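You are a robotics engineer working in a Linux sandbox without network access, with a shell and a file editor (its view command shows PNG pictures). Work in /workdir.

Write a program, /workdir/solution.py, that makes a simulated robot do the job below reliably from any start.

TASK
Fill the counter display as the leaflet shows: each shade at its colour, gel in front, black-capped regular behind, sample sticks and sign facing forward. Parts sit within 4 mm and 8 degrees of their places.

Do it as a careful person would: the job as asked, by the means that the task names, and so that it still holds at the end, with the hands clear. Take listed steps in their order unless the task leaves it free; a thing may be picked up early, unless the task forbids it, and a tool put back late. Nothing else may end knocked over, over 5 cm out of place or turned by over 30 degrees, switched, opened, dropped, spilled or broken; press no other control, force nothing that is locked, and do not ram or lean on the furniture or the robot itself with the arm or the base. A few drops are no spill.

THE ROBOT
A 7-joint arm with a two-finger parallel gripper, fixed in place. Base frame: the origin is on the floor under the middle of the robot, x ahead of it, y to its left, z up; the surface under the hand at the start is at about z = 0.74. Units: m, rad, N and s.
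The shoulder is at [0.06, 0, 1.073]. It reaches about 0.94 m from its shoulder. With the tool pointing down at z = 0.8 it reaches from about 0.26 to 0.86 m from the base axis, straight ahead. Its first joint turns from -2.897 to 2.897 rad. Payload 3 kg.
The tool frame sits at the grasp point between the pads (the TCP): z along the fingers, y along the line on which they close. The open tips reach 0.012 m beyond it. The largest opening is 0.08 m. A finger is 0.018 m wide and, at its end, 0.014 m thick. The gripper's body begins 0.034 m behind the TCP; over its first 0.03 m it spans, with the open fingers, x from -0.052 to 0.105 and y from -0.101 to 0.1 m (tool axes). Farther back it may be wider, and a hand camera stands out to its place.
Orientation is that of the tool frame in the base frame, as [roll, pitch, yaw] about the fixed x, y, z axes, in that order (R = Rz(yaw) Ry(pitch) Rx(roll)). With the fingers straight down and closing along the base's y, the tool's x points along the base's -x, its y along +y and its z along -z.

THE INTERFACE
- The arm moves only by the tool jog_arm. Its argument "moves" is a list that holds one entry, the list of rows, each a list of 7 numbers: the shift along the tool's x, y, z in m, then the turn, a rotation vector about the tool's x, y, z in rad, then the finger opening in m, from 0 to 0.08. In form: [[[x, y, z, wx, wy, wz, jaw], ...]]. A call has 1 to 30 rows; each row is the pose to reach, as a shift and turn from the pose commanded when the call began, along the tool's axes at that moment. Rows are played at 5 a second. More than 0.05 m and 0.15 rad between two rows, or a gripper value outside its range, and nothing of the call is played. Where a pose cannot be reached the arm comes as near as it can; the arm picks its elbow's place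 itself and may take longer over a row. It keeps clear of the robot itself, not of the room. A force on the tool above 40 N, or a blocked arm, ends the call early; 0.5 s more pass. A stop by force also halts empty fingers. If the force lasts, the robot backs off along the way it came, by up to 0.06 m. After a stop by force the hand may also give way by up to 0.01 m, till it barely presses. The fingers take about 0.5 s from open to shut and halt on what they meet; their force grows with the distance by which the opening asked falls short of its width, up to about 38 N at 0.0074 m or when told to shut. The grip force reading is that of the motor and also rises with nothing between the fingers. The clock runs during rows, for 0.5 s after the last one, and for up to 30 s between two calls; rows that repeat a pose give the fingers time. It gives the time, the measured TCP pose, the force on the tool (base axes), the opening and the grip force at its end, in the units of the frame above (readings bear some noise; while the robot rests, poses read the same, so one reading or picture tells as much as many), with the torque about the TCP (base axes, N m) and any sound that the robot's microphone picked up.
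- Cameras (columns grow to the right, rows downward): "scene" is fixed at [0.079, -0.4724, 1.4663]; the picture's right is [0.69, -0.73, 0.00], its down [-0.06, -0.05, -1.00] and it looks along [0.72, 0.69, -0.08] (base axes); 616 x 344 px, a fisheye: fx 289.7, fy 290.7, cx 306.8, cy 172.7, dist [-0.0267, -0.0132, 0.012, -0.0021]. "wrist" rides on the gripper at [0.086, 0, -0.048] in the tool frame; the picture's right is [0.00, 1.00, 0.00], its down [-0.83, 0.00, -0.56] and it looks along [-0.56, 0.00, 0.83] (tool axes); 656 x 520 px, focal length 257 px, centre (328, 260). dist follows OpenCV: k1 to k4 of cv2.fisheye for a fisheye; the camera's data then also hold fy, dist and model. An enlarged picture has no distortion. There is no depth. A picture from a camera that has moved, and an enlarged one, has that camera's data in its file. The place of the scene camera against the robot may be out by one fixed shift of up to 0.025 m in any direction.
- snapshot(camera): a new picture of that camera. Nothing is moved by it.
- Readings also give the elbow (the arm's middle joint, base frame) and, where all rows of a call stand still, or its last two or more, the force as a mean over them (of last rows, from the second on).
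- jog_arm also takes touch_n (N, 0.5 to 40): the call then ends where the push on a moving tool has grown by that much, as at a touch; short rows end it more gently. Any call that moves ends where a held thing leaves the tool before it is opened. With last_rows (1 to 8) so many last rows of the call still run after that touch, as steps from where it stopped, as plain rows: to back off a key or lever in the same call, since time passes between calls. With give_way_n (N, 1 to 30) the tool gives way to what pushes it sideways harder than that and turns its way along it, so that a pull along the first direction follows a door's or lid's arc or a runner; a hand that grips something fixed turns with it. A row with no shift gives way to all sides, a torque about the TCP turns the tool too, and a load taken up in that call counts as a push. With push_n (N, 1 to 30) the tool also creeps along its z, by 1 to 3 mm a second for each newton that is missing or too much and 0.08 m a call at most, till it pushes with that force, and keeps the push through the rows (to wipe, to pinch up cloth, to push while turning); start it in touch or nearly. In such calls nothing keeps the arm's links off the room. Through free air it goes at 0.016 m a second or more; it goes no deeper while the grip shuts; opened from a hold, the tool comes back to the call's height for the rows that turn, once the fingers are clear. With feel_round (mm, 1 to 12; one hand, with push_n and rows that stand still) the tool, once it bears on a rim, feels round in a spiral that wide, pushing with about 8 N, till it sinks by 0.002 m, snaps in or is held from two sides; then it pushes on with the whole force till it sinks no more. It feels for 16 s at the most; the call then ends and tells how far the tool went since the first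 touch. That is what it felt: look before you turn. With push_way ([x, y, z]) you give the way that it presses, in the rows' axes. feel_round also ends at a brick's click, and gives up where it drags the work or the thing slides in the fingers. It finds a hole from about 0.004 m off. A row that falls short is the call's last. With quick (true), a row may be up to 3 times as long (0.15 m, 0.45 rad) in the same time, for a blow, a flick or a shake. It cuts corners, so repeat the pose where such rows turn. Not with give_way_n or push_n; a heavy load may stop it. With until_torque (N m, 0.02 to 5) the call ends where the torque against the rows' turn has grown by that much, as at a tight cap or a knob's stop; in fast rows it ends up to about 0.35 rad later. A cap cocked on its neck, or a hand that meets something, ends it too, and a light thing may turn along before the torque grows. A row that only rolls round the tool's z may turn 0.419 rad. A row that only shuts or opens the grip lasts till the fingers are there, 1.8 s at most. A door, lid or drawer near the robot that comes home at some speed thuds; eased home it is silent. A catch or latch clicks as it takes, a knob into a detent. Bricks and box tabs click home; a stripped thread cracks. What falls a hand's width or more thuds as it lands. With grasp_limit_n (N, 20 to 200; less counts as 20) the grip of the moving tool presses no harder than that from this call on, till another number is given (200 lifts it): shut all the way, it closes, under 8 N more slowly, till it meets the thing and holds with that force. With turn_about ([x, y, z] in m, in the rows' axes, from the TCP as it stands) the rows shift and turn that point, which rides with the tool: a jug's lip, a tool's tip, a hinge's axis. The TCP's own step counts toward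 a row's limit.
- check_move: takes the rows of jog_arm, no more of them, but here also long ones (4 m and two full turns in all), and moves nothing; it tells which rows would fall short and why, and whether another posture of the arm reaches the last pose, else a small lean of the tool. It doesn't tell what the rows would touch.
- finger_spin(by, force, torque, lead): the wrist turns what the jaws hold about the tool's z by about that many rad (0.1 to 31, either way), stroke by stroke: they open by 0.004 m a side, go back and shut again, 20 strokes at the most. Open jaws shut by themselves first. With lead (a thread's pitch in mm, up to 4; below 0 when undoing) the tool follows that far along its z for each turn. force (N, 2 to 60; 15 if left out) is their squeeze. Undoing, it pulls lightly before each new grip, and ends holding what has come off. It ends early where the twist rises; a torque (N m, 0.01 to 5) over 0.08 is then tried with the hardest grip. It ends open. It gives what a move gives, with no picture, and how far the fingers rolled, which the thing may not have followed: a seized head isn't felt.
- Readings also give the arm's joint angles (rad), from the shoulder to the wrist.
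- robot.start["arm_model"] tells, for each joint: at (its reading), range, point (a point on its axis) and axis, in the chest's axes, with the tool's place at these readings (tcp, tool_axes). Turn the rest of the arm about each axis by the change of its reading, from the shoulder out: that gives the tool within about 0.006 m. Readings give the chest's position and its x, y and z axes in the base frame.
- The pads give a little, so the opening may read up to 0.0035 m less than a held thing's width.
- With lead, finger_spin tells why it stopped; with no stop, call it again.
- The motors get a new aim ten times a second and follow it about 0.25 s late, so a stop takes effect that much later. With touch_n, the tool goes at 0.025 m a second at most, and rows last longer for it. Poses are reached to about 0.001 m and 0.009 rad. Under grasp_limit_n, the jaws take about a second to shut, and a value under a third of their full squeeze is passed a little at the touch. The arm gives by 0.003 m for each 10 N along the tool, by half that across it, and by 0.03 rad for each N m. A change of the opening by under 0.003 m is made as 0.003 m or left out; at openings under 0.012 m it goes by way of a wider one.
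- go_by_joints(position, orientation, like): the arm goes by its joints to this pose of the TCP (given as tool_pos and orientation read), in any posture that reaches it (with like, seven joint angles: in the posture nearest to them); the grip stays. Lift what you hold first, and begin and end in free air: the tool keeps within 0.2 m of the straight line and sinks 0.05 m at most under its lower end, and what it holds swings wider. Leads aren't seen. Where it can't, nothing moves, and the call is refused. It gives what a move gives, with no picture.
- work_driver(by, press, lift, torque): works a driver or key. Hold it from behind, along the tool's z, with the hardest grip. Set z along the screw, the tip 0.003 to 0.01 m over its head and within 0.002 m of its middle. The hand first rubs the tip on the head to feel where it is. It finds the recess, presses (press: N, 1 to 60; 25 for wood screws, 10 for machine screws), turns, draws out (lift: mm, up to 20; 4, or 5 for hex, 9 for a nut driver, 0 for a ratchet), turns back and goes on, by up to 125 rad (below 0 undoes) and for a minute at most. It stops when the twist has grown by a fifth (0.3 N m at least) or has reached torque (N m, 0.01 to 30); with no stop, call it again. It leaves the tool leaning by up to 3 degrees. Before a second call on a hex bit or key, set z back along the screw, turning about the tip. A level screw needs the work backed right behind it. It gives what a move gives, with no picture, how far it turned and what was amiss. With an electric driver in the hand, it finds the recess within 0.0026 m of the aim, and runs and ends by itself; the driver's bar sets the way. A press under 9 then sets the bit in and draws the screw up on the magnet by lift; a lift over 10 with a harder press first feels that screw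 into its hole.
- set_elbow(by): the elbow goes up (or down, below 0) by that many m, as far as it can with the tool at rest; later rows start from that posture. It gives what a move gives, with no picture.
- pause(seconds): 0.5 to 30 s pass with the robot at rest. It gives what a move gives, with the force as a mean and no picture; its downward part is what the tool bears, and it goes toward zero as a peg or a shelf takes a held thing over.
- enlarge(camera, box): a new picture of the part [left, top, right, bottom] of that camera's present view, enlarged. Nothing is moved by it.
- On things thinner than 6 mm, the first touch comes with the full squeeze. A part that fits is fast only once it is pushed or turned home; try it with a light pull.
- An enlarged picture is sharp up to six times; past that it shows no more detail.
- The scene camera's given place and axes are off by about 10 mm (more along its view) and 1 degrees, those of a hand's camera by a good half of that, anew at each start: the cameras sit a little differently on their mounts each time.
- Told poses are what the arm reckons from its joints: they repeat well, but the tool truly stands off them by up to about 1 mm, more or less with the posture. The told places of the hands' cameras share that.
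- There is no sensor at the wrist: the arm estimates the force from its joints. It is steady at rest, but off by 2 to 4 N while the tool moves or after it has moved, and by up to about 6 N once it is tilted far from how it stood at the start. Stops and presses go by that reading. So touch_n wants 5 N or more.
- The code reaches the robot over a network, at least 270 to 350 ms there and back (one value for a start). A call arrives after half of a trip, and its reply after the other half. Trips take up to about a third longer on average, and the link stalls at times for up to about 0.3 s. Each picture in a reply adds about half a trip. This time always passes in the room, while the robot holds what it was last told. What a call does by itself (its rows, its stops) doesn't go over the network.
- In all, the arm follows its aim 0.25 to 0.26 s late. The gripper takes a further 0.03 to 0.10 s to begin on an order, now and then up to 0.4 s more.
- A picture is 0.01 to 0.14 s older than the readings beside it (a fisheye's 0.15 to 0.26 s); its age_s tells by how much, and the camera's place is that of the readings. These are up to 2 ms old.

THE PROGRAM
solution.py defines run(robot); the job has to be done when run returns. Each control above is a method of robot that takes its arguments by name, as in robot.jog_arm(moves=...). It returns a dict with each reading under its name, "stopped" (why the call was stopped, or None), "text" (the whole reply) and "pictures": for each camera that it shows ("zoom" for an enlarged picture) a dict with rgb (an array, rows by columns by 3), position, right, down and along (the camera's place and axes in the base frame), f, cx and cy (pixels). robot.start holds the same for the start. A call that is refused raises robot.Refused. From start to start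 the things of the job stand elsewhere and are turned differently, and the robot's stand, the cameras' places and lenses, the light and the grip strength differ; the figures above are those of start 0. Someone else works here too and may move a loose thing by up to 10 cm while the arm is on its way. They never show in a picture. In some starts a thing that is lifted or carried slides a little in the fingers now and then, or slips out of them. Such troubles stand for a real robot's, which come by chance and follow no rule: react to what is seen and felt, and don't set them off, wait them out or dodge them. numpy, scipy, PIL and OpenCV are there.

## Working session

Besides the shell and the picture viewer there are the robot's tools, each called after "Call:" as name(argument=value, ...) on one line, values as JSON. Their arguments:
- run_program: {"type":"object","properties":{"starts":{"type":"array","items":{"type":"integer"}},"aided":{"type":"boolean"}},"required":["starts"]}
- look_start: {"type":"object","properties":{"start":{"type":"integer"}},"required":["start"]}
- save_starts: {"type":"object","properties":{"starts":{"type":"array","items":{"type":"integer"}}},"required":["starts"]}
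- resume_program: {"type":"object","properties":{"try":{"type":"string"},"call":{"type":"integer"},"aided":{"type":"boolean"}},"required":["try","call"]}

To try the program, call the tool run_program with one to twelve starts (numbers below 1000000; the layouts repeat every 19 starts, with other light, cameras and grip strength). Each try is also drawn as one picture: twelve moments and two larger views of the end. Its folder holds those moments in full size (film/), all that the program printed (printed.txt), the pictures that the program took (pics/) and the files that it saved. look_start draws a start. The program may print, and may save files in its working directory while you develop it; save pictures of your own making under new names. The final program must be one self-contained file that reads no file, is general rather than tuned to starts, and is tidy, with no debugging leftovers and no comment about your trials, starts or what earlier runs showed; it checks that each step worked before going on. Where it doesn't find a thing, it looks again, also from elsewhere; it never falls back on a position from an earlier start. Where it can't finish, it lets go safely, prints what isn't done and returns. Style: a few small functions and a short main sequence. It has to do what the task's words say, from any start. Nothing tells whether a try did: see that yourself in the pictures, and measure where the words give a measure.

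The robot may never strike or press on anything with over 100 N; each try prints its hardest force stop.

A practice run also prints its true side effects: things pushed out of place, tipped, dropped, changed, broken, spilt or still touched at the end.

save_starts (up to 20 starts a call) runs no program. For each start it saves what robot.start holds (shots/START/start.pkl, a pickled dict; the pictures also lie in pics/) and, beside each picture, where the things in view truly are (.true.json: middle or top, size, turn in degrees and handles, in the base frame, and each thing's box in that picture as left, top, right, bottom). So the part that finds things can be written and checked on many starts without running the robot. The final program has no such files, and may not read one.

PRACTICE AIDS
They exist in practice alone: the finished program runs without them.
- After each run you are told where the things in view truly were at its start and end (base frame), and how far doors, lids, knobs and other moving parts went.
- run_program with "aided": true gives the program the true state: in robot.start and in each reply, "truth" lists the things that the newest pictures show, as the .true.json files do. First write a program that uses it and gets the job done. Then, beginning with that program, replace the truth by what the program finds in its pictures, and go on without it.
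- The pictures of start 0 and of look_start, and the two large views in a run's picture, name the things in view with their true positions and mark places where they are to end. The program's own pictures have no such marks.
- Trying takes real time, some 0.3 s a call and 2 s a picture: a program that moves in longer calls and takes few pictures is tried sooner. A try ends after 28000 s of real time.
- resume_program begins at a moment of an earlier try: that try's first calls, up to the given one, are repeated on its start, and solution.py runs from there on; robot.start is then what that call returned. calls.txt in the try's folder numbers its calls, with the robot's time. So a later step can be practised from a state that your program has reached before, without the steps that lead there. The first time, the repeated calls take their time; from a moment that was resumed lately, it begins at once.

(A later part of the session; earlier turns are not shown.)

```bash
cd /workdir; ls dev/p dev | head -120; wc -l dev/p/*.py solution.py
```

```text
dev:
brief.sh
build.sh
cases.pkl
cols.py
common.py
drops.sh
ed.py
ends.py
final_a.py
flow.sh
geo.py
hand.py
lib0.py
m.png
m2.png
m3.png
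mont.py
ortho.py
p
p_bak012
p_bak013
p_bak016
p_bak020
p_bak021
p_bak023
r0.txt
r1.txt
sheet.py
sheet_s0.png
sheet_s12.png
sheet_w0.png
sheet_w12.png
sheet_w18.png
sheet_w6.png
show.py
sur.pkl
t1.py
t10.py
t11.py
t12.py
t13.py
t14.py
t15.py
t16.py
t17.py
t18.py
t2.py
t20.py
t21.py
t22.py
t23.py
t24.py
t25.py
t26.py
t27.py
t28.py
t29.py
t3.py
t30.py
t31.py
t32.py
t33.py
t34.py
t35.py
t36.py
t37.py
t38.py
t39.py
t4.py
t40.py
t41.py
t42.py
t43.py
t44.py
t45.py
t46.py
t47.py
t48.py
t49.py
t5.py
t50.py
t51.py
t52.py
t53.py
t54.py
t55.py
t56.py
t57.py
t6.py
t7.py
t8.py
t9.py
truths.py
x1.py
x11.npy
x2.py
x_common.py
x_drop.py
x_drop1.py
x_drop2.py
x_drop3.py
x_flip.py
x_log.py
x_sign.py

dev/p:
10_geom.py
20_shapes.py
30_view.py
40_find.py
45_search.py
50_arm.py
60_plan.py
70_job.py
    71 dev/p/10_geom.py
   127 dev/p/20_shapes.py
   180 dev/p/30_view.py
    53 dev/p/40_find.py
   214 dev/p/45_search.py
   150 dev/p/50_arm.py
   143 dev/p/60_plan.py
   504 dev/p/70_job.py
  1411 solution.py
  2853 total
```

```bash
cd /workdir; cat dev/p/6*.py | head -420
```

```text
# ---------------------------------------------------------------- choosing grasps and ways

# The tool's pose in the part's frame as the fingers close, and once they have lined the part up.
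# For a thin part, the fingers go on down by as much as dip, till they touch what it lies on.
Grasp = namedtuple("Grasp", "tool hold width cost dip")
GAP_TO_TAKE, GAP_TO_LEAVE = 12 * MM, 4 * MM
HEADROOM = 0.28  # the height of the TCP up to which the wrist passes under the shelf on the wall


class Relief:
    """The heights of all that stands on the counter."""

    def __init__(self, counter, things):
        self.counter, self.grown = counter, {}
        self.heights = counter.draw(counter.clutter.copy(), counter.frame, board_shape())
        for thing in things:
            counter.draw(self.heights, thing.pose, steps_shape() if thing.kind == "display" else thing.pieces)

    def lifts(self, points, margins):
        """For each margin, how far the points must rise to clear everything by that much."""
        cells, z = self.counter.cells(points)
        columns, rows = np.rint(cells).astype(int).T
        for margin in margins:
            if margin not in self.grown:
                grown = cv2.dilate(self.heights, disc(margin))
                self.grown[margin] = grown + np.where(grown > 0.01, margin, 1.5 * MM)
            yield np.max(self.grown[margin][rows, columns] - z)

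    def crowding(self, points):
        """A cost that grows as the points near something, or reach into the fringe."""
        tight = [lift > 0 for lift in self.lifts(points, (0, 2 * MM, 4 * MM, 8 * MM, 14 * MM))]
        cells, z = self.counter.cells(points)
        columns, rows = np.rint(cells).astype(int).T
        in_fringe = np.sum(self.counter.fringe[rows, columns] > z)
        return np.inf if tight[0] else np.dot(tight[1:], (1.5, 0.8, 0.4, 0.2)) + 0.05 * in_fringe


def awkwardness(arm, relief, tool, opening):
    strain = arm.strain(tool)
    return strain + relief.crowding(arm.points(tool, hand_points(opening))) if strain < np.inf else strain


def grasp_at(tool, width, cost, dip=0):
    """A grasp; the closing fingers centre the part's axis between them and turn it square to them."""
    axis, point = tool[2, :3], carry(inv(tool), UP * tool[2, 3])
    squared = shift(point[0], 0, point[2]) @ turn(*np.cross(axis, unit(axis * (1, 0, 1)))) @ shift(*-point)
    return Grasp(tool, tool @ inv(squared), width * MM, cost, dip * MM)


def standing_grasps(thing):
    if thing.kind == "sign":
        # Near one end, so that the camera looks down that edge at the foot's corner.
        return [grasp_at(hand_at(np.eye(4), (side * 0.075, 0, 0.126), side * np.pi / 2, rad(tilt)), 3, abs(tilt) / 30)
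                for side in (-1, 1) for tilt in (0, 10, 20, -10)]
    if thing.kind == "stick":
        return [grasp_at(hand_at(np.eye(4), (0, 0, at * MM), 0, rad(tilt)), 12, abs(tilt - 20) / 30 + (at - 89) / 5)
                for at, most in ((89, 56), (95, 26)) for tilt in np.arange(10, most, 2.5)]
    return [grasp_at(hand_at(np.eye(4), (0, 0, thing.length - 0.010), rad(heading), rad(tilt)), 19, abs(tilt - 8) / 40)
            for heading in range(0, 360, 15) for tilt in range(-32, 49, 8)]


def roll_of(thing):
    """The turn about a lying part's axis to its level frame; for a stick, to the nearest of its four sides."""
    roll = np.arctan2(*(inv(thing.pose) @ level_frame(thing.pose))[1::-1, 0])
    return roll if thing.bottle else np.round(roll / rad(90)) * rad(90)


def lying_grasps(thing, to_stand):
    """Grasps across a lying part: slanting over its top end to stand it up, or any that shifts it."""
    level, dips = turn(z=roll_of(thing)), not thing.bottle and abs(thing.pose[2, 2]) < 0.5
    ups, rolls, skews = np.arange(1, 15, 1.5) if dips else range(0, 11, 2), (0,), (0,)
    if thing.bottle:
        places, ups, rolls, skews = [(thing.length - 0.015, 19), (0.015, 33)], (0, 3, 6, 9), range(-24, 25, 8), (0, -15, 15)
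    elif abs(level[0, 0]) > 0.5:
        places = [(at * MM, 12) for at in (92, 62, 35, 12)]
    else:  # a stick on its edge
        places = [(at * MM, 2.5) for at in (35, 12) if not to_stand]
    choices = (places[:1], (0,), (40, 45, 50), (0,), (0,)) if to_stand else (places, (0, 1), range(45, 136, 15), rolls, skews)
    grasps = []
    for (at, width), flip, slant, roll, skew, up in itertools.product(*choices, ups):
        up += dips * (12 * np.sin(rad(slant)) + 9 * abs(np.cos(rad(slant))) - 12)  # slanting tips reach lower
        point = level @ shift(0, -up * MM, at) @ turn(y=rad(skew))
        tool = hand_at(point, (0, 0, 0), rad(roll), rad(slant)) @ turn(z=flip * np.pi)
        cost = up / 10 + abs(roll) / 24 + abs(skew) / 10 + (0 if to_stand else abs(slant - 90) / 90)
        grasps.append(grasp_at(tool, width, cost, dips * min(up, 12)))
    return grasps


def presses(stick, frame):
    """Poses, each with a cost, that put the shut fingertips just over a lying stick."""
    for at, heading, tilt in itertools.product((25, 40, 10, 60, 85), range(0, 360, 30), (0, 15, 30)):
        point = pose(carry(stick.pose, UP * at * MM), frame[:3, :3])
        tip = shift(9 * MM * bool(tilt), 0, 12 * MM)
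        yield hand_at(point, (0, 0, 4 * MM), rad(heading), rad(tilt)) @ inv(tip), abs(at - 30) / 30 + tilt / 15


def laid_down(thing, grasp, spot):
    """A lying part's pose on a spot, with its top end to the arm's left, from where it is easily stood up."""
    axis, roll = carry(turn(z=rad(100)), unit(spot[:3, 3] * (1, 1, 0))), roll_of(thing)
    face_up = 0 if thing.bottle else rad(25) * np.sin(roll)  # so that a stick on its edge sinks onto its back
    place = along(spot[:3, 3], axis, np.cross(axis, UP)) @ turn(z=face_up - roll) @ shift(*-thing.middle)
    hand = carry(place @ grasp.hold, hand_points(grasp.width + GAP_TO_LEAVE))
    lowest = min(carry(place, thing.points)[:, 2].min(), hand[:, 2].min() - 2 * MM)
    return raised(place, spot[2, 3] - lowest)


def plans(arm, relief, thing, grasps, goals, shunned):
    """Pairs of a grasp and a goal that suit the arm and leave room at both ends, the best first."""
    ticket = itertools.count()
    queue = sorted((grasp.cost, next(ticket), grasp, None, False) for grasp in grasps)
    while queue and queue[0][0] < np.inf:
        total, _, grasp, goal, ready = heapq.heappop(queue)
        tools = [thing.pose @ grasp.tool] + ([] if goal is None else [goal @ grasp.hold])
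        if any(alike(tool, old) for tool in tools for old in shunned):
            continue
        if ready:
            #D note(thing.name, total, 'take', brief(inv(relief.counter.frame) @ tools[0]), 'leave', brief(inv(relief.counter.frame) @ tools[1]))
            yield grasp, goal
            continue
        total += awkwardness(arm, relief, tools[-1], grasp.width + (GAP_TO_TAKE if goal is None else GAP_TO_LEAVE))
        if total < np.inf:
            for place, extra in goals(grasp) if goal is None else [(goal, 0)]:
                heapq.heappush(queue, (total + extra, next(ticket), grasp, place, goal is not None))


def route(arm, relief, start, end, hand, margin):
    """The corners of a clear way: up over the height of any bottle, across (maybe round by the front) and down."""
    for level in np.minimum(sorted((start[2, 3], end[2, 3]), reverse=True), COUNTER_Z + HEADROOM):
        first, last = raised(start, level - start[2, 3]), raised(end, level - end[2, 3])
        if max(arm.strain(first), arm.strain(last)) < 1:  # else the way is kept low, where the arm reaches farther
            break
    frame, ways = relief.counter.frame, []
    for front in (None, 0.0, -0.15):
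        corners = [first, last]
        if front is not None:
            corners[1:1] = [shift(*frame[:3, 1] * min(front - carry(inv(frame), p[:3, 3])[1], 0)) @ p for p in corners]
        points = np.vstack([arm.points(p, hand) for p in [first] + path(corners, 0.015)])
        lift = max(*relief.lifts(points, [margin]), COUNTER_Z + 0.1 - points[:, 2].min(), 0)
        ways.append((lift + 0.02 * (front is not None), [raised(p, lift) for p in corners] + [end]))
    corners = [start] + min(ways, key=lambda way: way[0])[1]
    return [corner for before, corner in zip(corners, corners[1:]) if corner is end or not alike(before, corner, MM, 0.01)]
```

```bash
cd /workdir; sed -n 1,260p dev/p/70_job.py
```

```text
# ---------------------------------------------------------------- the job

# Places of the hand over the board, with heading and tilt: to calibrate the camera, and to see the counter.
CALIBRATION = [((0, 0, 0.25), 1.4, 0), ((0, 0, 0.25), -1.4, 0), ((0, -0.06, 0.22), 0, 0.5)]
FRONT = ((0, -0.08, 0.3), 0, 0.2)
SURVEY = [FRONT, ((-0.22, -0.13, 0.27), 0, 0), ((-0.29, 0.02, 0.27), 0.2, 0),
          ((0.22, -0.13, 0.27), 0, 0), ((0.27, -0.02, 0.27), -0.4, 0.1)]
FARTHER = [((0.3, -0.18, 0.27), -1.3, 0), ((0.05, -0.17, 0.25), 0, -0.3), ((-0.3, -0.15, 0.27), 1.3, 0),
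           ((-0.1, 0.1, 0.28), 1.4, 0), ((0.05, 0.05, 0.28), -1.2, 0.2)]
SEARCH, REVIEW = SURVEY + FARTHER, SURVEY[1::2] + [FRONT]
# Offsets along and across the row at which a foot is tried on its hole, in units of the hole's play.
TRIES = [(0, 0), (0, -1), (0, 1), (0, 0), (1, -2), (-1, 2), (0, 0), (-1, -1), (1, 1), (0, 0), (0, -3), (0, 3),
         (0, 0), (0, -5), (0, 5), (0, 0), (2, 0), (-2, 0), (0, 0), (0, -7), (0, 7), (0, 0), (0, -4), (0, 4),
         (0, 0), (0, -9), (0, 9), (0, 0), (0, -2), (0, 2)]
YAWS = np.arange(24) * np.pi / 12
HOVER = 0.05


class Scene:
    """What is known of the counter, the display and the parts."""

    def __init__(self):
        self.display, self.rack, self.counter = Thing("display"), Thing("rack"), None
        self.sign = Thing("sign")
        self.parts = [self.sign] + [Thing(kind, shade) for kind in ("stick", "regular", "gel") for shade in SHADES]

    def others(self, *leave_out):
        return [thing for thing in [self.display] + self.parts if thing.pose is not None and thing not in leave_out]

    def relief(self, *leave_out):
        return Relief(self.counter, self.others(*leave_out))

    def seat(self, part):
        y, rim, depth = ROWS[part.kind]
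        return self.display.pose @ shift(COLUMN.get(part.shade, 0) * MM, y * MM, (rim - depth) * MM)

    def calibrate(self, views):
        """Learns the camera's true place on the hand, and its colour cast, from the display."""
        display, eye = self.display, views[0].eye
        eye.error = np.eye(4)
        sights = [(view.told[:3, :3], place) for view in views[:4] if (place := spot_display(view, display)) is not None]
        if len(sights) < 2:
            return False
        # Each view puts the display off by the camera's shift, turned as the camera was.
        terms = np.vstack([np.c_[np.eye(3)[:, :2], -axes] for axes, _ in sights])
        x = np.linalg.lstsq(terms, np.ravel([place[:3, 3] - COUNTER_Z * UP for _, place in sights]), rcond=None)[0]
        eye.error, display.pose = shift(*x[2:]), along((*x[:2], COUNTER_Z), UP, sights[0][1][:3, 0])
        eye.gain = colour_cast(views, display)
        for view in views:
            view.develop()
        display.pose, share = fit(views, display, display.pose, (10, 10, 6, 0.1, 0.1, 2),
                                  reaches=(10, 8, 6, 4, 3, 2, 1, 1), calibrate=True)
        #D note('display', mmdeg(display.pose), share, 'eye', mmdeg(eye.error), 'from', x[2:] * 1000); keep('cal', views, [display])
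        return share > 0.6

    def check(self, holder, views):
        """Tells whether the views show the display or the rack where it was, and refines its pose."""
        doubt = (1.5, 1.5, 0.7, 0.2, 0.2, 0.4) if holder is self.display else (1.5, 1.5, 0.2, 0.03, 0.03, 0.1)
        place, share = fit(views, holder, holder.pose, doubt, self.others(holder), reaches=(3, 2, 1, 1))
        if share < 0.7 and holder is self.display:
            wider = fit(views, holder, holder.pose, doubt, self.others(holder), reaches=(10, 7, 4, 2, 1, 1))
            place, share = max((place, share), wider, key=lambda pair: pair[1])
        #D note(' ', holder.kind, share, mmdeg(inv(holder.pose) @ place)[:3])
        if share > 0.4:
            holder.pose = place
        return share > 0.4

    def check_seat(self, views, part):
        """Notes whether the views show the part home in its hole; gives the pose in which they show it there."""
        seat = self.seat(part)
        place, share = refit(views, part, seat, self.counter, self.others(part))
        off = carry(inv(seat) @ place, part.middle) - part.middle
        part.seated = share > 0.42 and norm(off) < 5.5 * MM and lean_of(place) < rad(7)
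        part.askew = part.seated and part is self.sign and lean_of(place) > rad(1.9)
        #D if part.seated or share > 0.3: note('  seat', part.name, part.seated, share, off * 1000, mmdeg(inv(seat) @ place)[3:])
        return place if part.seated or share > 0.6 else None

    def update(self, views):
        """Maps the counter and finds the display and every part; in a full search, a faint match will do for a bottle."""
        display = self.display
        if not self.check(display, views):
            display.pose = next((place for view in views if (place := spot_display(view, display)) is not None), display.pose)
            self.check(display, views)
        if self.rack.pose is None:  # it is fixed to the board on which the display first stands
            self.rack.pose = display.pose
        self.counter = Counter(self.rack.pose, views)
        for part in self.parts:
            place = self.check_seat(views, part) if part.tried else None
            if place is None:
                place, match = find(views, part, self.counter, self.others(part))
                #D if match < 0.62 or lean_of(place) > 0.2 or (part.pose is not None and not alike(part.pose, place, 0.005, 4)): note('  found', part.name, match, None if place is None else mmdeg(inv(self.counter.frame) @ place))
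                place = place if match > 0.5 - 0.08 * (part.bottle and len(views) >= len(SEARCH)) else None
            part.sighted(place)
        #D keep('survey', views, self.others())

    def spots(self, shoulder, avoid=()):
        """Free, level places on the counter or the board within easy reach, each with a cost."""
        counter = self.counter
        edges = cv2.morphologyEx(counter.board, cv2.MORPH_GRADIENT, disc(CELL)) > 0
        taken = np.vstack([counter.grid[(self.relief().heights + counter.fringe > 0.012) | edges][::5], *avoid])
        found = []
        for x, y in itertools.product(np.arange(-0.32, 0.41, 0.04), np.arange(-0.24, 0.01, 0.04)):
            place = counter.frame @ shift(x, y)
            room, reach = norm(taken[:, :2] - place[:2, 3], axis=1).min(), norm(place[:2, 3] - shoulder[:2])
            if room > 0.055:
                found.append((raised(place, counter.floor(place[:3, 3]) - place[2, 3]),
                              20 * max(0.11 - room, 0) + 10 * max(abs(reach - 0.54) - 0.04, 0)))
        return sorted(found, key=lambda pair: pair[1])[:8]

    def in_rack(self, part, place):
        return not part.bottle and lean_of(place) < STANDS and carry(inv(self.rack.pose), place[:3, 3])[1] > 0.13


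class Hand:
    """Taking, carrying and placing one part at a time."""

    def __init__(self, arm, scene):
        self.arm, self.scene = arm, scene
        self.part = self.grip = self.origin = None  # what is held, its pose in the tool's frame, and where it was
        self.span = 0.0  # the opening at which it was gripped
        self.shunned = []  # tool poses at which taking a part failed

    def way(self, start, end, part=None, grip=None):
        hand = hand_points(0.034 if part else round(max(self.arm.width, self.arm.jaw), 3))
        if part:
            hand = np.vstack([hand, carry(grip, crust(*zip(part.points.min(0) / MM, part.points.max(0) / MM)))])
        return route(self.arm, self.scene.relief(part), start, end, hand, 0.012 if part else 0.016)

    def travel(self, target):
        corners = self.way(self.arm.aim, target, self.part, self.grip) if self.scene.counter else [target]
        self.arm.go(*corners, step=0.03 if self.part else 0.04, rest=2)

    def holding(self):
        return self.part is not None and self.arm.width > 0.6 * self.span

    def bring(self, place, **options):
        """Moves the held part to a pose; gives how high above it the foot ends."""
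        self.arm.move(place @ inv(self.grip), **options)
        if not self.holding():
            raise Trouble(f"the {self.part.name} slipped out")
        return (self.arm.pose @ self.grip - place)[2, 3]

    def last_look(self, part):
        """Refines the pose of a part from above it; tells whether it has hardly moved."""
        scene, view = self.scene, self.arm.look(carry(part.pose, part.points), 0.02)
        place, share = refit([view], part, part.pose, scene.counter, scene.others(part))
        if share < 0.6 and lean_of(part.pose) > STANDS:  # it may have rolled
            rolled = refit([view], part, climb([view], part, part.pose), scene.counter, scene.others(part))
            place, share = max((place, share), rolled, key=lambda pair: pair[1])
        #D note('  look', share, mmdeg(inv(part.pose) @ place)); keep('look', [view], [part], place=place)
        if share < 0.45:
            raise Trouble(f"the {part.name} is not where it was")
        moved, part.pose = np.abs(spine(part, place) - spine(part, part.pose)).max(), place
        return moved < (6 if lean_of(place) < STANDS else 3) * MM

    def take(self, part, grasp):
        """Picks a part up; tells whether it was still near enough for this grasp."""
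        arm = self.arm
        self.shunned.append(part.pose @ grasp.tool)
        arm.jaw = grasp.width + GAP_TO_TAKE
        self.travel(raised(part.pose @ grasp.tool, HOVER))
        if not self.last_look(part):
            self.shunned.pop()
            return False
        tool = part.pose @ grasp.tool
        arm.go(raised(tool, HOVER - 5 * MM), rest=3)
        # Round a lying part the fingertips come close to the counter, so the last bit is slow.
        legs = [(0, 5 * MM)] if lean_of(part.pose) < STANDS else [(8 * MM, 5 * MM), (grasp.dip / 4, MM)]
        if not all(arm.move(raised(tool, height), step=step, touch_n=9) for height, step in legs):
            #D note('  blocked', mmdeg(inv(tool) @ arm.pose), arm.force, arm.stopped[:30])
            raise Trouble(f"the hand met something on its way to the {part.name}")
        if grasp.dip:
            arm.move(raised(tool, -grasp.dip), step=MM, touch_n=6)
            #D note('  dip', (arm.pose - tool)[2, 3] * 1000, arm.force, bool(arm.stopped))
            grasp = grasp_at(inv(part.pose) @ raised(tool, (arm.pose - tool)[2, 3]), grasp.width / MM, 0)
            arm.grip(0, grasp_limit_n=20)
        arm.grip(0, grasp_limit_n=200)
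        #D note('  grip', arm.width * 1000, arm.force, arm.joints)
        if abs(arm.width - grasp.width + MM) > min(4 * MM, 0.5 * grasp.width):
            raise Trouble(f"the fingers missed the {part.name}")
        self.part, self.grip, self.origin, self.span, self.shunned = part, inv(grasp.hold), part.pose, arm.width, []
        part.seated = part.laid = False
        return True

    def drag(self, stick, tool, way):
        """Presses the shut fingertips lightly on a lying stick and draws it along."""
        arm = self.arm
        arm.jaw, stick.seen = 0, False
        self.travel(raised(tool, HOVER))
        arm.go(raised(tool, 4 * MM), step=0.005, touch_n=9)
        arm.move(raised(tool, -16 * MM), step=MM, touch_n=6)
        #D note('  press', (arm.pose - tool)[2, 3] * 1000, arm.force, bool(arm.stopped))
        arm.move(way @ raised(arm.aim, -1.5 * MM), step=0.004, pressing=True, touch_n=15)
        #D note('  dragged', (arm.pose - tool)[:3, 3] * 1000, arm.force, bool(arm.stopped))
        arm.go(raised(arm.aim, HOVER), step=0.02)

    def corner(self):
        """The x of the held sign's end that is under the camera."""
        return 0.12 * np.sign(self.grip[0, 0])

    def measure(self, *also):
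        """Fits the held part in a new view that also shows these points."""
        part = self.part
        shown = [(self.corner(), 0, z) for z in (0, part.length)] if part.kind == "sign" else part.points
        view = self.arm.look(np.vstack([carry(self.arm.pose @ self.grip, shown), *also]), 0.008)
        best = view.tool @ self.grip, 0.4
        for pitch in (0,) if part.kind == "sign" else (0, 8, -8, 18, -18):
            if best[1] < 0.65:
                found = fit([view], part, view.tool @ turn(y=rad(pitch)) @ self.grip, (3, 0.5, 3, 0.4, 4, 0.4),
                            pivot=view.tool, reaches=(10, 6, 4, 3, 2, 1, 1))
                best = max(best, (found[0], found[1] - 0.1 * bool(pitch)), key=lambda pair: pair[1])
        #D note('  held', best[1], mmdeg(inv(view.tool) @ best[0] @ inv(self.grip)))
        part.pose = best[0]
        if part.kind == "stick":  # its foot, which has to meet the slot, has the last word
            part.pose, _ = fit([view], Thing("foot"), part.pose, (0.05, 0.05, 0.05, 0.4, 4, 0.05),
                               pivot=view.tool, reaches=(10, 6, 3, 2, 1))
        #D if part.kind == "stick": note('  foot', mmdeg(inv(best[0]) @ part.pose)[:3])
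        self.grip = inv(view.tool) @ part.pose
        #D keep('held', [view], [part, self.scene.display])
        return view

    def release(self):
        part, self.part = self.part, None
        part.pose = self.arm.pose @ self.grip
        self.arm.grip(max(self.arm.width + GAP_TO_LEAVE + MM, 0.014))
        self.withdraw(part)

    def withdraw(self, part):
        """Lifts the open fingers off a part; round the sign they first all but shut, which leaves it upright."""
        if part.kind == "sign":
            self.arm.grip(4.5 * MM)
        self.arm.go(raised(self.arm.aim, HOVER), step=0.005 if part.kind == "sign" else 0.02, rest=2)

    def set_down(self, goal):
        self.travel(raised(goal, 0.02) @ inv(self.grip))
        self.part.laid, self.part.seen = lean_of(goal) > 0.5, self.part.bottle  # a stick has to be found again
        if self.part.bottle and not self.part.laid:
            self.measure()
        self.bring(raised(goal, 0.008), step=0.01)
        short = self.bring(raised(goal, -0.01), step=MM, touch_n=6)
        #D note('  set down', short * 1000 - 10)
        self.release()

    def tipped(self, mouth, outward, depth, tilt):
        """The held sign's pose with its near corner down in the slot and its far corner up."""
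        side = np.sign(self.corner())
        return (raised(mouth, -depth * MM) @ shift(self.corner() + side * outward * MM)
                @ turn(y=side * rad(tilt)) @ shift(-self.corner()))

    def enter(self, mouth):
        """Tries the held part's foot on a hole and lowers it to the bottom; tells whether it got there."""
        sign, depth = self.part.kind == "sign", ROWS[self.part.kind][2] * MM
        first = self.tipped(mouth, -5, 0, 4) if sign else mouth
        self.bring(raised(first, 4 * MM), step=0.01, rest=2)
        short = self.bring(raised(first, -3 * MM), step=MM, rest=2, touch_n=14, pressing=True)
        #D note('  try end', mmdeg(inv(first) @ self.arm.pose @ self.grip), self.arm.force)
        if short > 1.5 * MM:
            return False
```

```bash
cd /workdir; sed -n 260,510p dev/p/70_job.py
```

```text
            return False
        if not sign:
            short = self.bring(raised(mouth, -depth - 5 * MM), step=MM, touch_n=7)
            #D note('  bottom', mmdeg(inv(mouth) @ self.arm.pose @ self.grip), self.arm.force)
            return short < 9 * MM
        # With the near corner against the end of the slot, the far corner clears the other end.
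        for stage in ((-5, 12, 4), (3, 12, 4), (3, 16, 0.5), (0, 17, 0)):
            short = self.bring(self.tipped(mouth, *stage), step=MM, angle=0.006, touch_n=14, pressing=True)
            #D note('  stage', stage, mmdeg(inv(self.tipped(mouth, *stage)) @ self.arm.pose @ self.grip), self.arm.force, self.arm.stopped and 'STOP')
            if short > 4 * MM:
                return False
        return True

    def slot_in(self, holder, mouth):
        """Puts the held part into a hole, looking again and shifting a little while it won't go in."""
        part, mouth = self.part, inv(holder.pose) @ mouth
        play, hover = (1.0 if part.bottle else 0.35) * MM, 0.04 if part.kind == "stick" else 0.014
        above = self.tipped(mouth, -5, hover / -MM, 4) if part.kind == "sign" else raised(mouth, hover)
        self.travel(holder.pose @ above @ inv(self.grip))
        for x, y in TRIES:
            if not (x or y) or part.kind == "sign":
                self.bring(holder.pose @ above, step=0.01, rest=2)
                beside = mouth[:3, 3] + [(-0.06, -0.03, 0), (0.06, -0.03, 0)]
                view = self.measure(*carry(holder.pose, beside[:2 * (part.kind != "sign")]))
                if not self.scene.check(holder, [view]) and holder.kind == "display":
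                    raise Trouble("the display is not where it was")
            if self.enter(holder.pose @ shift(x * play, y * play) @ mouth):
                return self.release()
            lowest = carry(self.arm.aim @ self.grip, part.points)[:, 2].min()
            self.arm.move(raised(self.arm.aim, (holder.pose @ mouth)[2, 3] + 7 * MM - lowest), step=0.004)
        raise Trouble(f"the {part.name} does not go in")

    def insert(self, goal):
        part, scene = self.part, self.scene
        part.tried = True
        self.slot_in(scene.display, raised(goal, ROWS[part.kind][2] * MM))
        self.inspect(part)

    def inspect(self, part):
        scene = self.scene
        if part.kind == "sign":
            self.travel(hand_at(scene.display.pose, *FRONT))
        view = self.arm.look(carry(scene.seat(part), part.points))
        part.sighted(scene.check_seat([view], part))
        #D keep('seat', [view], [part])

    def straighten(self, sign):
        """Stands the sign upright again where it leans in its slot."""
        arm, scene, relief = self.arm, self.scene, self.scene.relief(sign)
        grasp = min(standing_grasps(sign), key=lambda g: g.cost + awkwardness(arm, relief, scene.seat(sign) @ g.tool, 0.03))
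        #D note('straighten')
        self.travel(raised(scene.seat(sign) @ grasp.tool, HOVER))
        arm.grip(0.03)
        scene.check(scene.display, [arm.look(carry(scene.seat(sign), sign.points))])
        arm.go(scene.seat(sign) @ grasp.tool, step=0.005, rest=2, touch_n=9)
        self.withdraw(sign)
        self.inspect(sign)

    def park(self, goal):
        rack = self.scene.rack
        self.slot_in(rack, along((*goal[:2, 3], rack.pose[2, 3] + RACK_SLOTS[0][2] * MM), UP, goal[:3, 0]))

    def let_go(self):
        """Puts back what is still held, or at least lowers it onto what is under it, and clears the hand."""
        arm = self.arm
        if self.part:
            arm.grip(0)
        with contextlib.suppress(Trouble):
            if self.holding():
                (self.park if self.scene.in_rack(self.part, self.origin) else self.set_down)(self.origin)
        if self.part and arm.width > 0.7 * MM:
            arm.move(raised(arm.aim, COUNTER_Z - arm.aim[2, 3]), step=0.004, touch_n=6)
        if self.part:
            self.part.pose, self.part = None, None
        if arm.jaw == 0:
            arm.grip(arm.width + GAP_TO_TAKE)
        arm.rise(0.24)


class Job:
    """Looks, and decides what to move where."""

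    def __init__(self, robot):
        self.arm, self.scene = Arm(robot), Scene()
        self.hand = Hand(self.arm, self.scene)

    def views_from(self, stops):
        scene, views = self.scene, []
        for stop in stops:
            with contextlib.suppress(Trouble):
                self.hand.travel(hand_at(scene.counter.frame if scene.counter else scene.display.pose, *stop))
            if self.arm.jaw < 0.08:
                self.arm.grip(0.08)
            views.append(self.arm.look())
        return views

    def get_bearings(self):
        """Swings round until the display is in view, calibrates the camera on it and finds the parts."""
        arm, scene = self.arm, self.scene
        azimuth = np.arctan2(*arm.pose[1::-1, 3])
        for swing in (None, 0, -0.5, 0.5, -1, 1, -1.5, 1.5):
            if swing is not None:
                arm.move(hand_at(turn(z=azimuth + swing - np.pi / 2), (0, 0.44, COUNTER_Z + 0.34)))
            scene.display.pose = spot_display(arm.look(), scene.display)
            if scene.display.pose is not None:
                views = self.views_from(CALIBRATION + SURVEY)
                if scene.calibrate(views):
                    scene.update(views)
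                    if not all(part.seen for part in scene.parts):
                        scene.update(views + self.views_from(FARTHER))
                    return True
        return False

    def survey(self, stops):
        self.unwind()
        self.scene.update(self.views_from(stops))

    def unwind(self):
        """Brings a wound arm back into its usual posture, in front of the display."""
        arm, rest = self.arm, hand_at(self.scene.counter.frame, (0, -0.1, 0.32))
        if arm.wound():
            way = self.hand.way(arm.aim, rest)
            if not (arm.reaches(*way) and arm.move(*way, rest=2)):
                arm.swing_up(HEADROOM)
            arm.unwind(rest)

    def moves(self, part, avoid=()):
        """The moves that would bring a part on, the most direct first: grasps, goals and how to finish.

        With points to avoid, a standing part is only set aside.
        """
        arm, scene, hand = self.arm, self.scene, self.hand
        spots, ahead, lean = scene.spots(arm.shoulder, avoid), scene.display.pose[:3, 1], lean_of(part.pose)

        def seats(grasp):
            goals = [scene.seat(part) @ turn(z=yaw) for yaw in (YAWS if part.bottle else [0])]
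            return [(goal, part.bottle * (1 + (goal @ grasp.hold)[:3, 0] @ ahead)) for goal in goals]

        def standing(_):
            return [(spot @ turn(z=yaw), cost) for spot, cost in spots for yaw in YAWS[::2]]

        def toppling(_):
            """A stick that lay on its face is left leaning over backward, to sink onto its back."""
            return [(place @ shift(y=-0.05) @ turn(x=rad(-10)), cost) for place, cost in standing(_)]

        def lying(grasp):
            return [(laid_down(part, grasp, spot), cost) for spot, cost in spots]

        if lean < 0.5:
            yield standing_grasps(part), *((standing, hand.set_down) if len(avoid) else (seats, hand.insert))
        if part.kind == "sign" or scene.in_rack(part, part.pose) or (part.bottle and lean < STANDS):
            return
        if part.bottle:
            yield lying_grasps(part, True), standing, hand.set_down
        else:
            yield lying_grasps(part, True), *((toppling, hand.set_down) if np.cos(roll_of(part)) < -0.5 else (seats, hand.insert))
        if not part.laid:
            yield lying_grasps(part, False), lying, hand.set_down

    def choose(self, part, grasps, goals, ignored=()):
        """The best grasp and goal that the arm can follow, or None."""
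        arm, hand, shunned = self.arm, self.hand, [] if ignored else list(self.hand.shunned)
        for grasp, goal in itertools.islice(plans(arm, self.scene.relief(part, *ignored), part, grasps, goals, shunned), 12):
            take, leave = part.pose @ grasp.tool, goal @ grasp.hold
            there = hand.way(arm.aim, raised(take, HOVER)) + [take]
            if arm.reaches(*there, *hand.way(take, raised(leave, 0.03), part, inv(grasp.hold)), leave):
                return grasp, goal
            shunned.append(leave if arm.reaches(*there) else take)
        return None

    def advance(self, part, avoid=()):
        """Makes one move with a part; tells whether there was room for one."""
        self.unwind()
        for grasps, goals, finish in self.moves(part, avoid):
            plan = self.choose(part, grasps, goals)
            if plan:
                if self.hand.take(part, plan[0]):
                    finish(plan[1])
                return True
        return False

    def make_room(self, part, even_seated):
        """Sets aside a bottle that is in the way of the part's next move."""
        bottles = [other for other in self.scene.others(part) if other.bottle and (even_seated or not other.seated)]
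        for grasps, goals, _ in self.moves(part):
            plan = self.choose(part, grasps, goals, bottles)
            if plan:
                grasp, goal = plan
                hand = hand_points(grasp.width + GAP_TO_TAKE)
                ends = [self.arm.points(tool, hand) for tool in (part.pose @ grasp.tool, goal @ grasp.hold)]
                swept = np.vstack([points[points[:, 2] < points[:, 2].min() + 0.1] for points in ends])
                bottles.sort(key=lambda other: norm(swept[:, None] - spine(other, other.pose), axis=2).min())
                #D note('make room', [other.name for other in bottles[:3]])
                return any(self.advance(other, swept) for other in bottles[:3])
        return False

    def draw_out(self, part):
        """Drags a lying stick that the fingers can't get round toward the counter's front."""
        arm, frame, relief = self.arm, self.scene.counter.frame, self.scene.relief(part)
        if part.kind != "stick" or abs(part.pose[2, 2]) > 0.5 or carry(inv(frame) @ part.pose, part.middle)[1] < -0.15:
            return False
        way = shift(*-0.05 * frame[:3, 1])
        choices = [(cost + awkwardness(arm, relief, tool, 0) + awkwardness(arm, relief, way @ tool, 0), tool)
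                   for tool, cost in presses(part, frame)]
        for cost, tool in sorted(choices, key=lambda pair: pair[0])[:6]:
            if cost < np.inf and arm.reaches(*self.hand.way(arm.aim, raised(tool, HOVER)), tool, way @ tool):
                #D note('drag', part.name, cost, brief(inv(frame) @ tool))
                self.hand.drag(part, tool, way)
                return True
        return False

    def fill(self, part):
        """Gets one part into its place, by as many moves as that takes."""
        for _ in range(16):
            try:
                if not part.seen:
                    self.survey(SEARCH)
                if part.askew:
                    return self.hand.straighten(part)
                if part.seated or not part.seen or self.scene.sign.pose is None:  # no way is safe near an unseen sign
                    #D if not part.seated: note('GIVE UP (unseen)', part.name)
                    return
                if not (self.advance(part) or self.make_room(part, False) or self.draw_out(part) or self.make_room(part, True)):
                    #D note('GIVE UP', part.name)
                    self.hand.shunned, part.laid = [], False
                    return
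            except (Trouble, self.arm.robot.Refused) as trouble:
                print(f"{part.name}: {trouble}")
                #D note('TROUBLE', str(trouble)[:150]); keep('trouble', [self.arm.look()], [])
                self.hand.let_go()
                part.seen = False


def run(robot):
    job = Job(robot)
    left = parts = job.scene.parts
    for _ in range(3 if job.get_bearings() else 0):
        for kind, part in itertools.product(ROWS, 2 * parts):
            if part.kind == kind or part.askew:
                job.fill(part)
        job.survey(REVIEW)
        left = [part for part in parts if part.askew or not part.seated]
        if not left:
            break
    print("Not done: " + ", ".join(part.name for part in left) if left else "The display is filled.")
```

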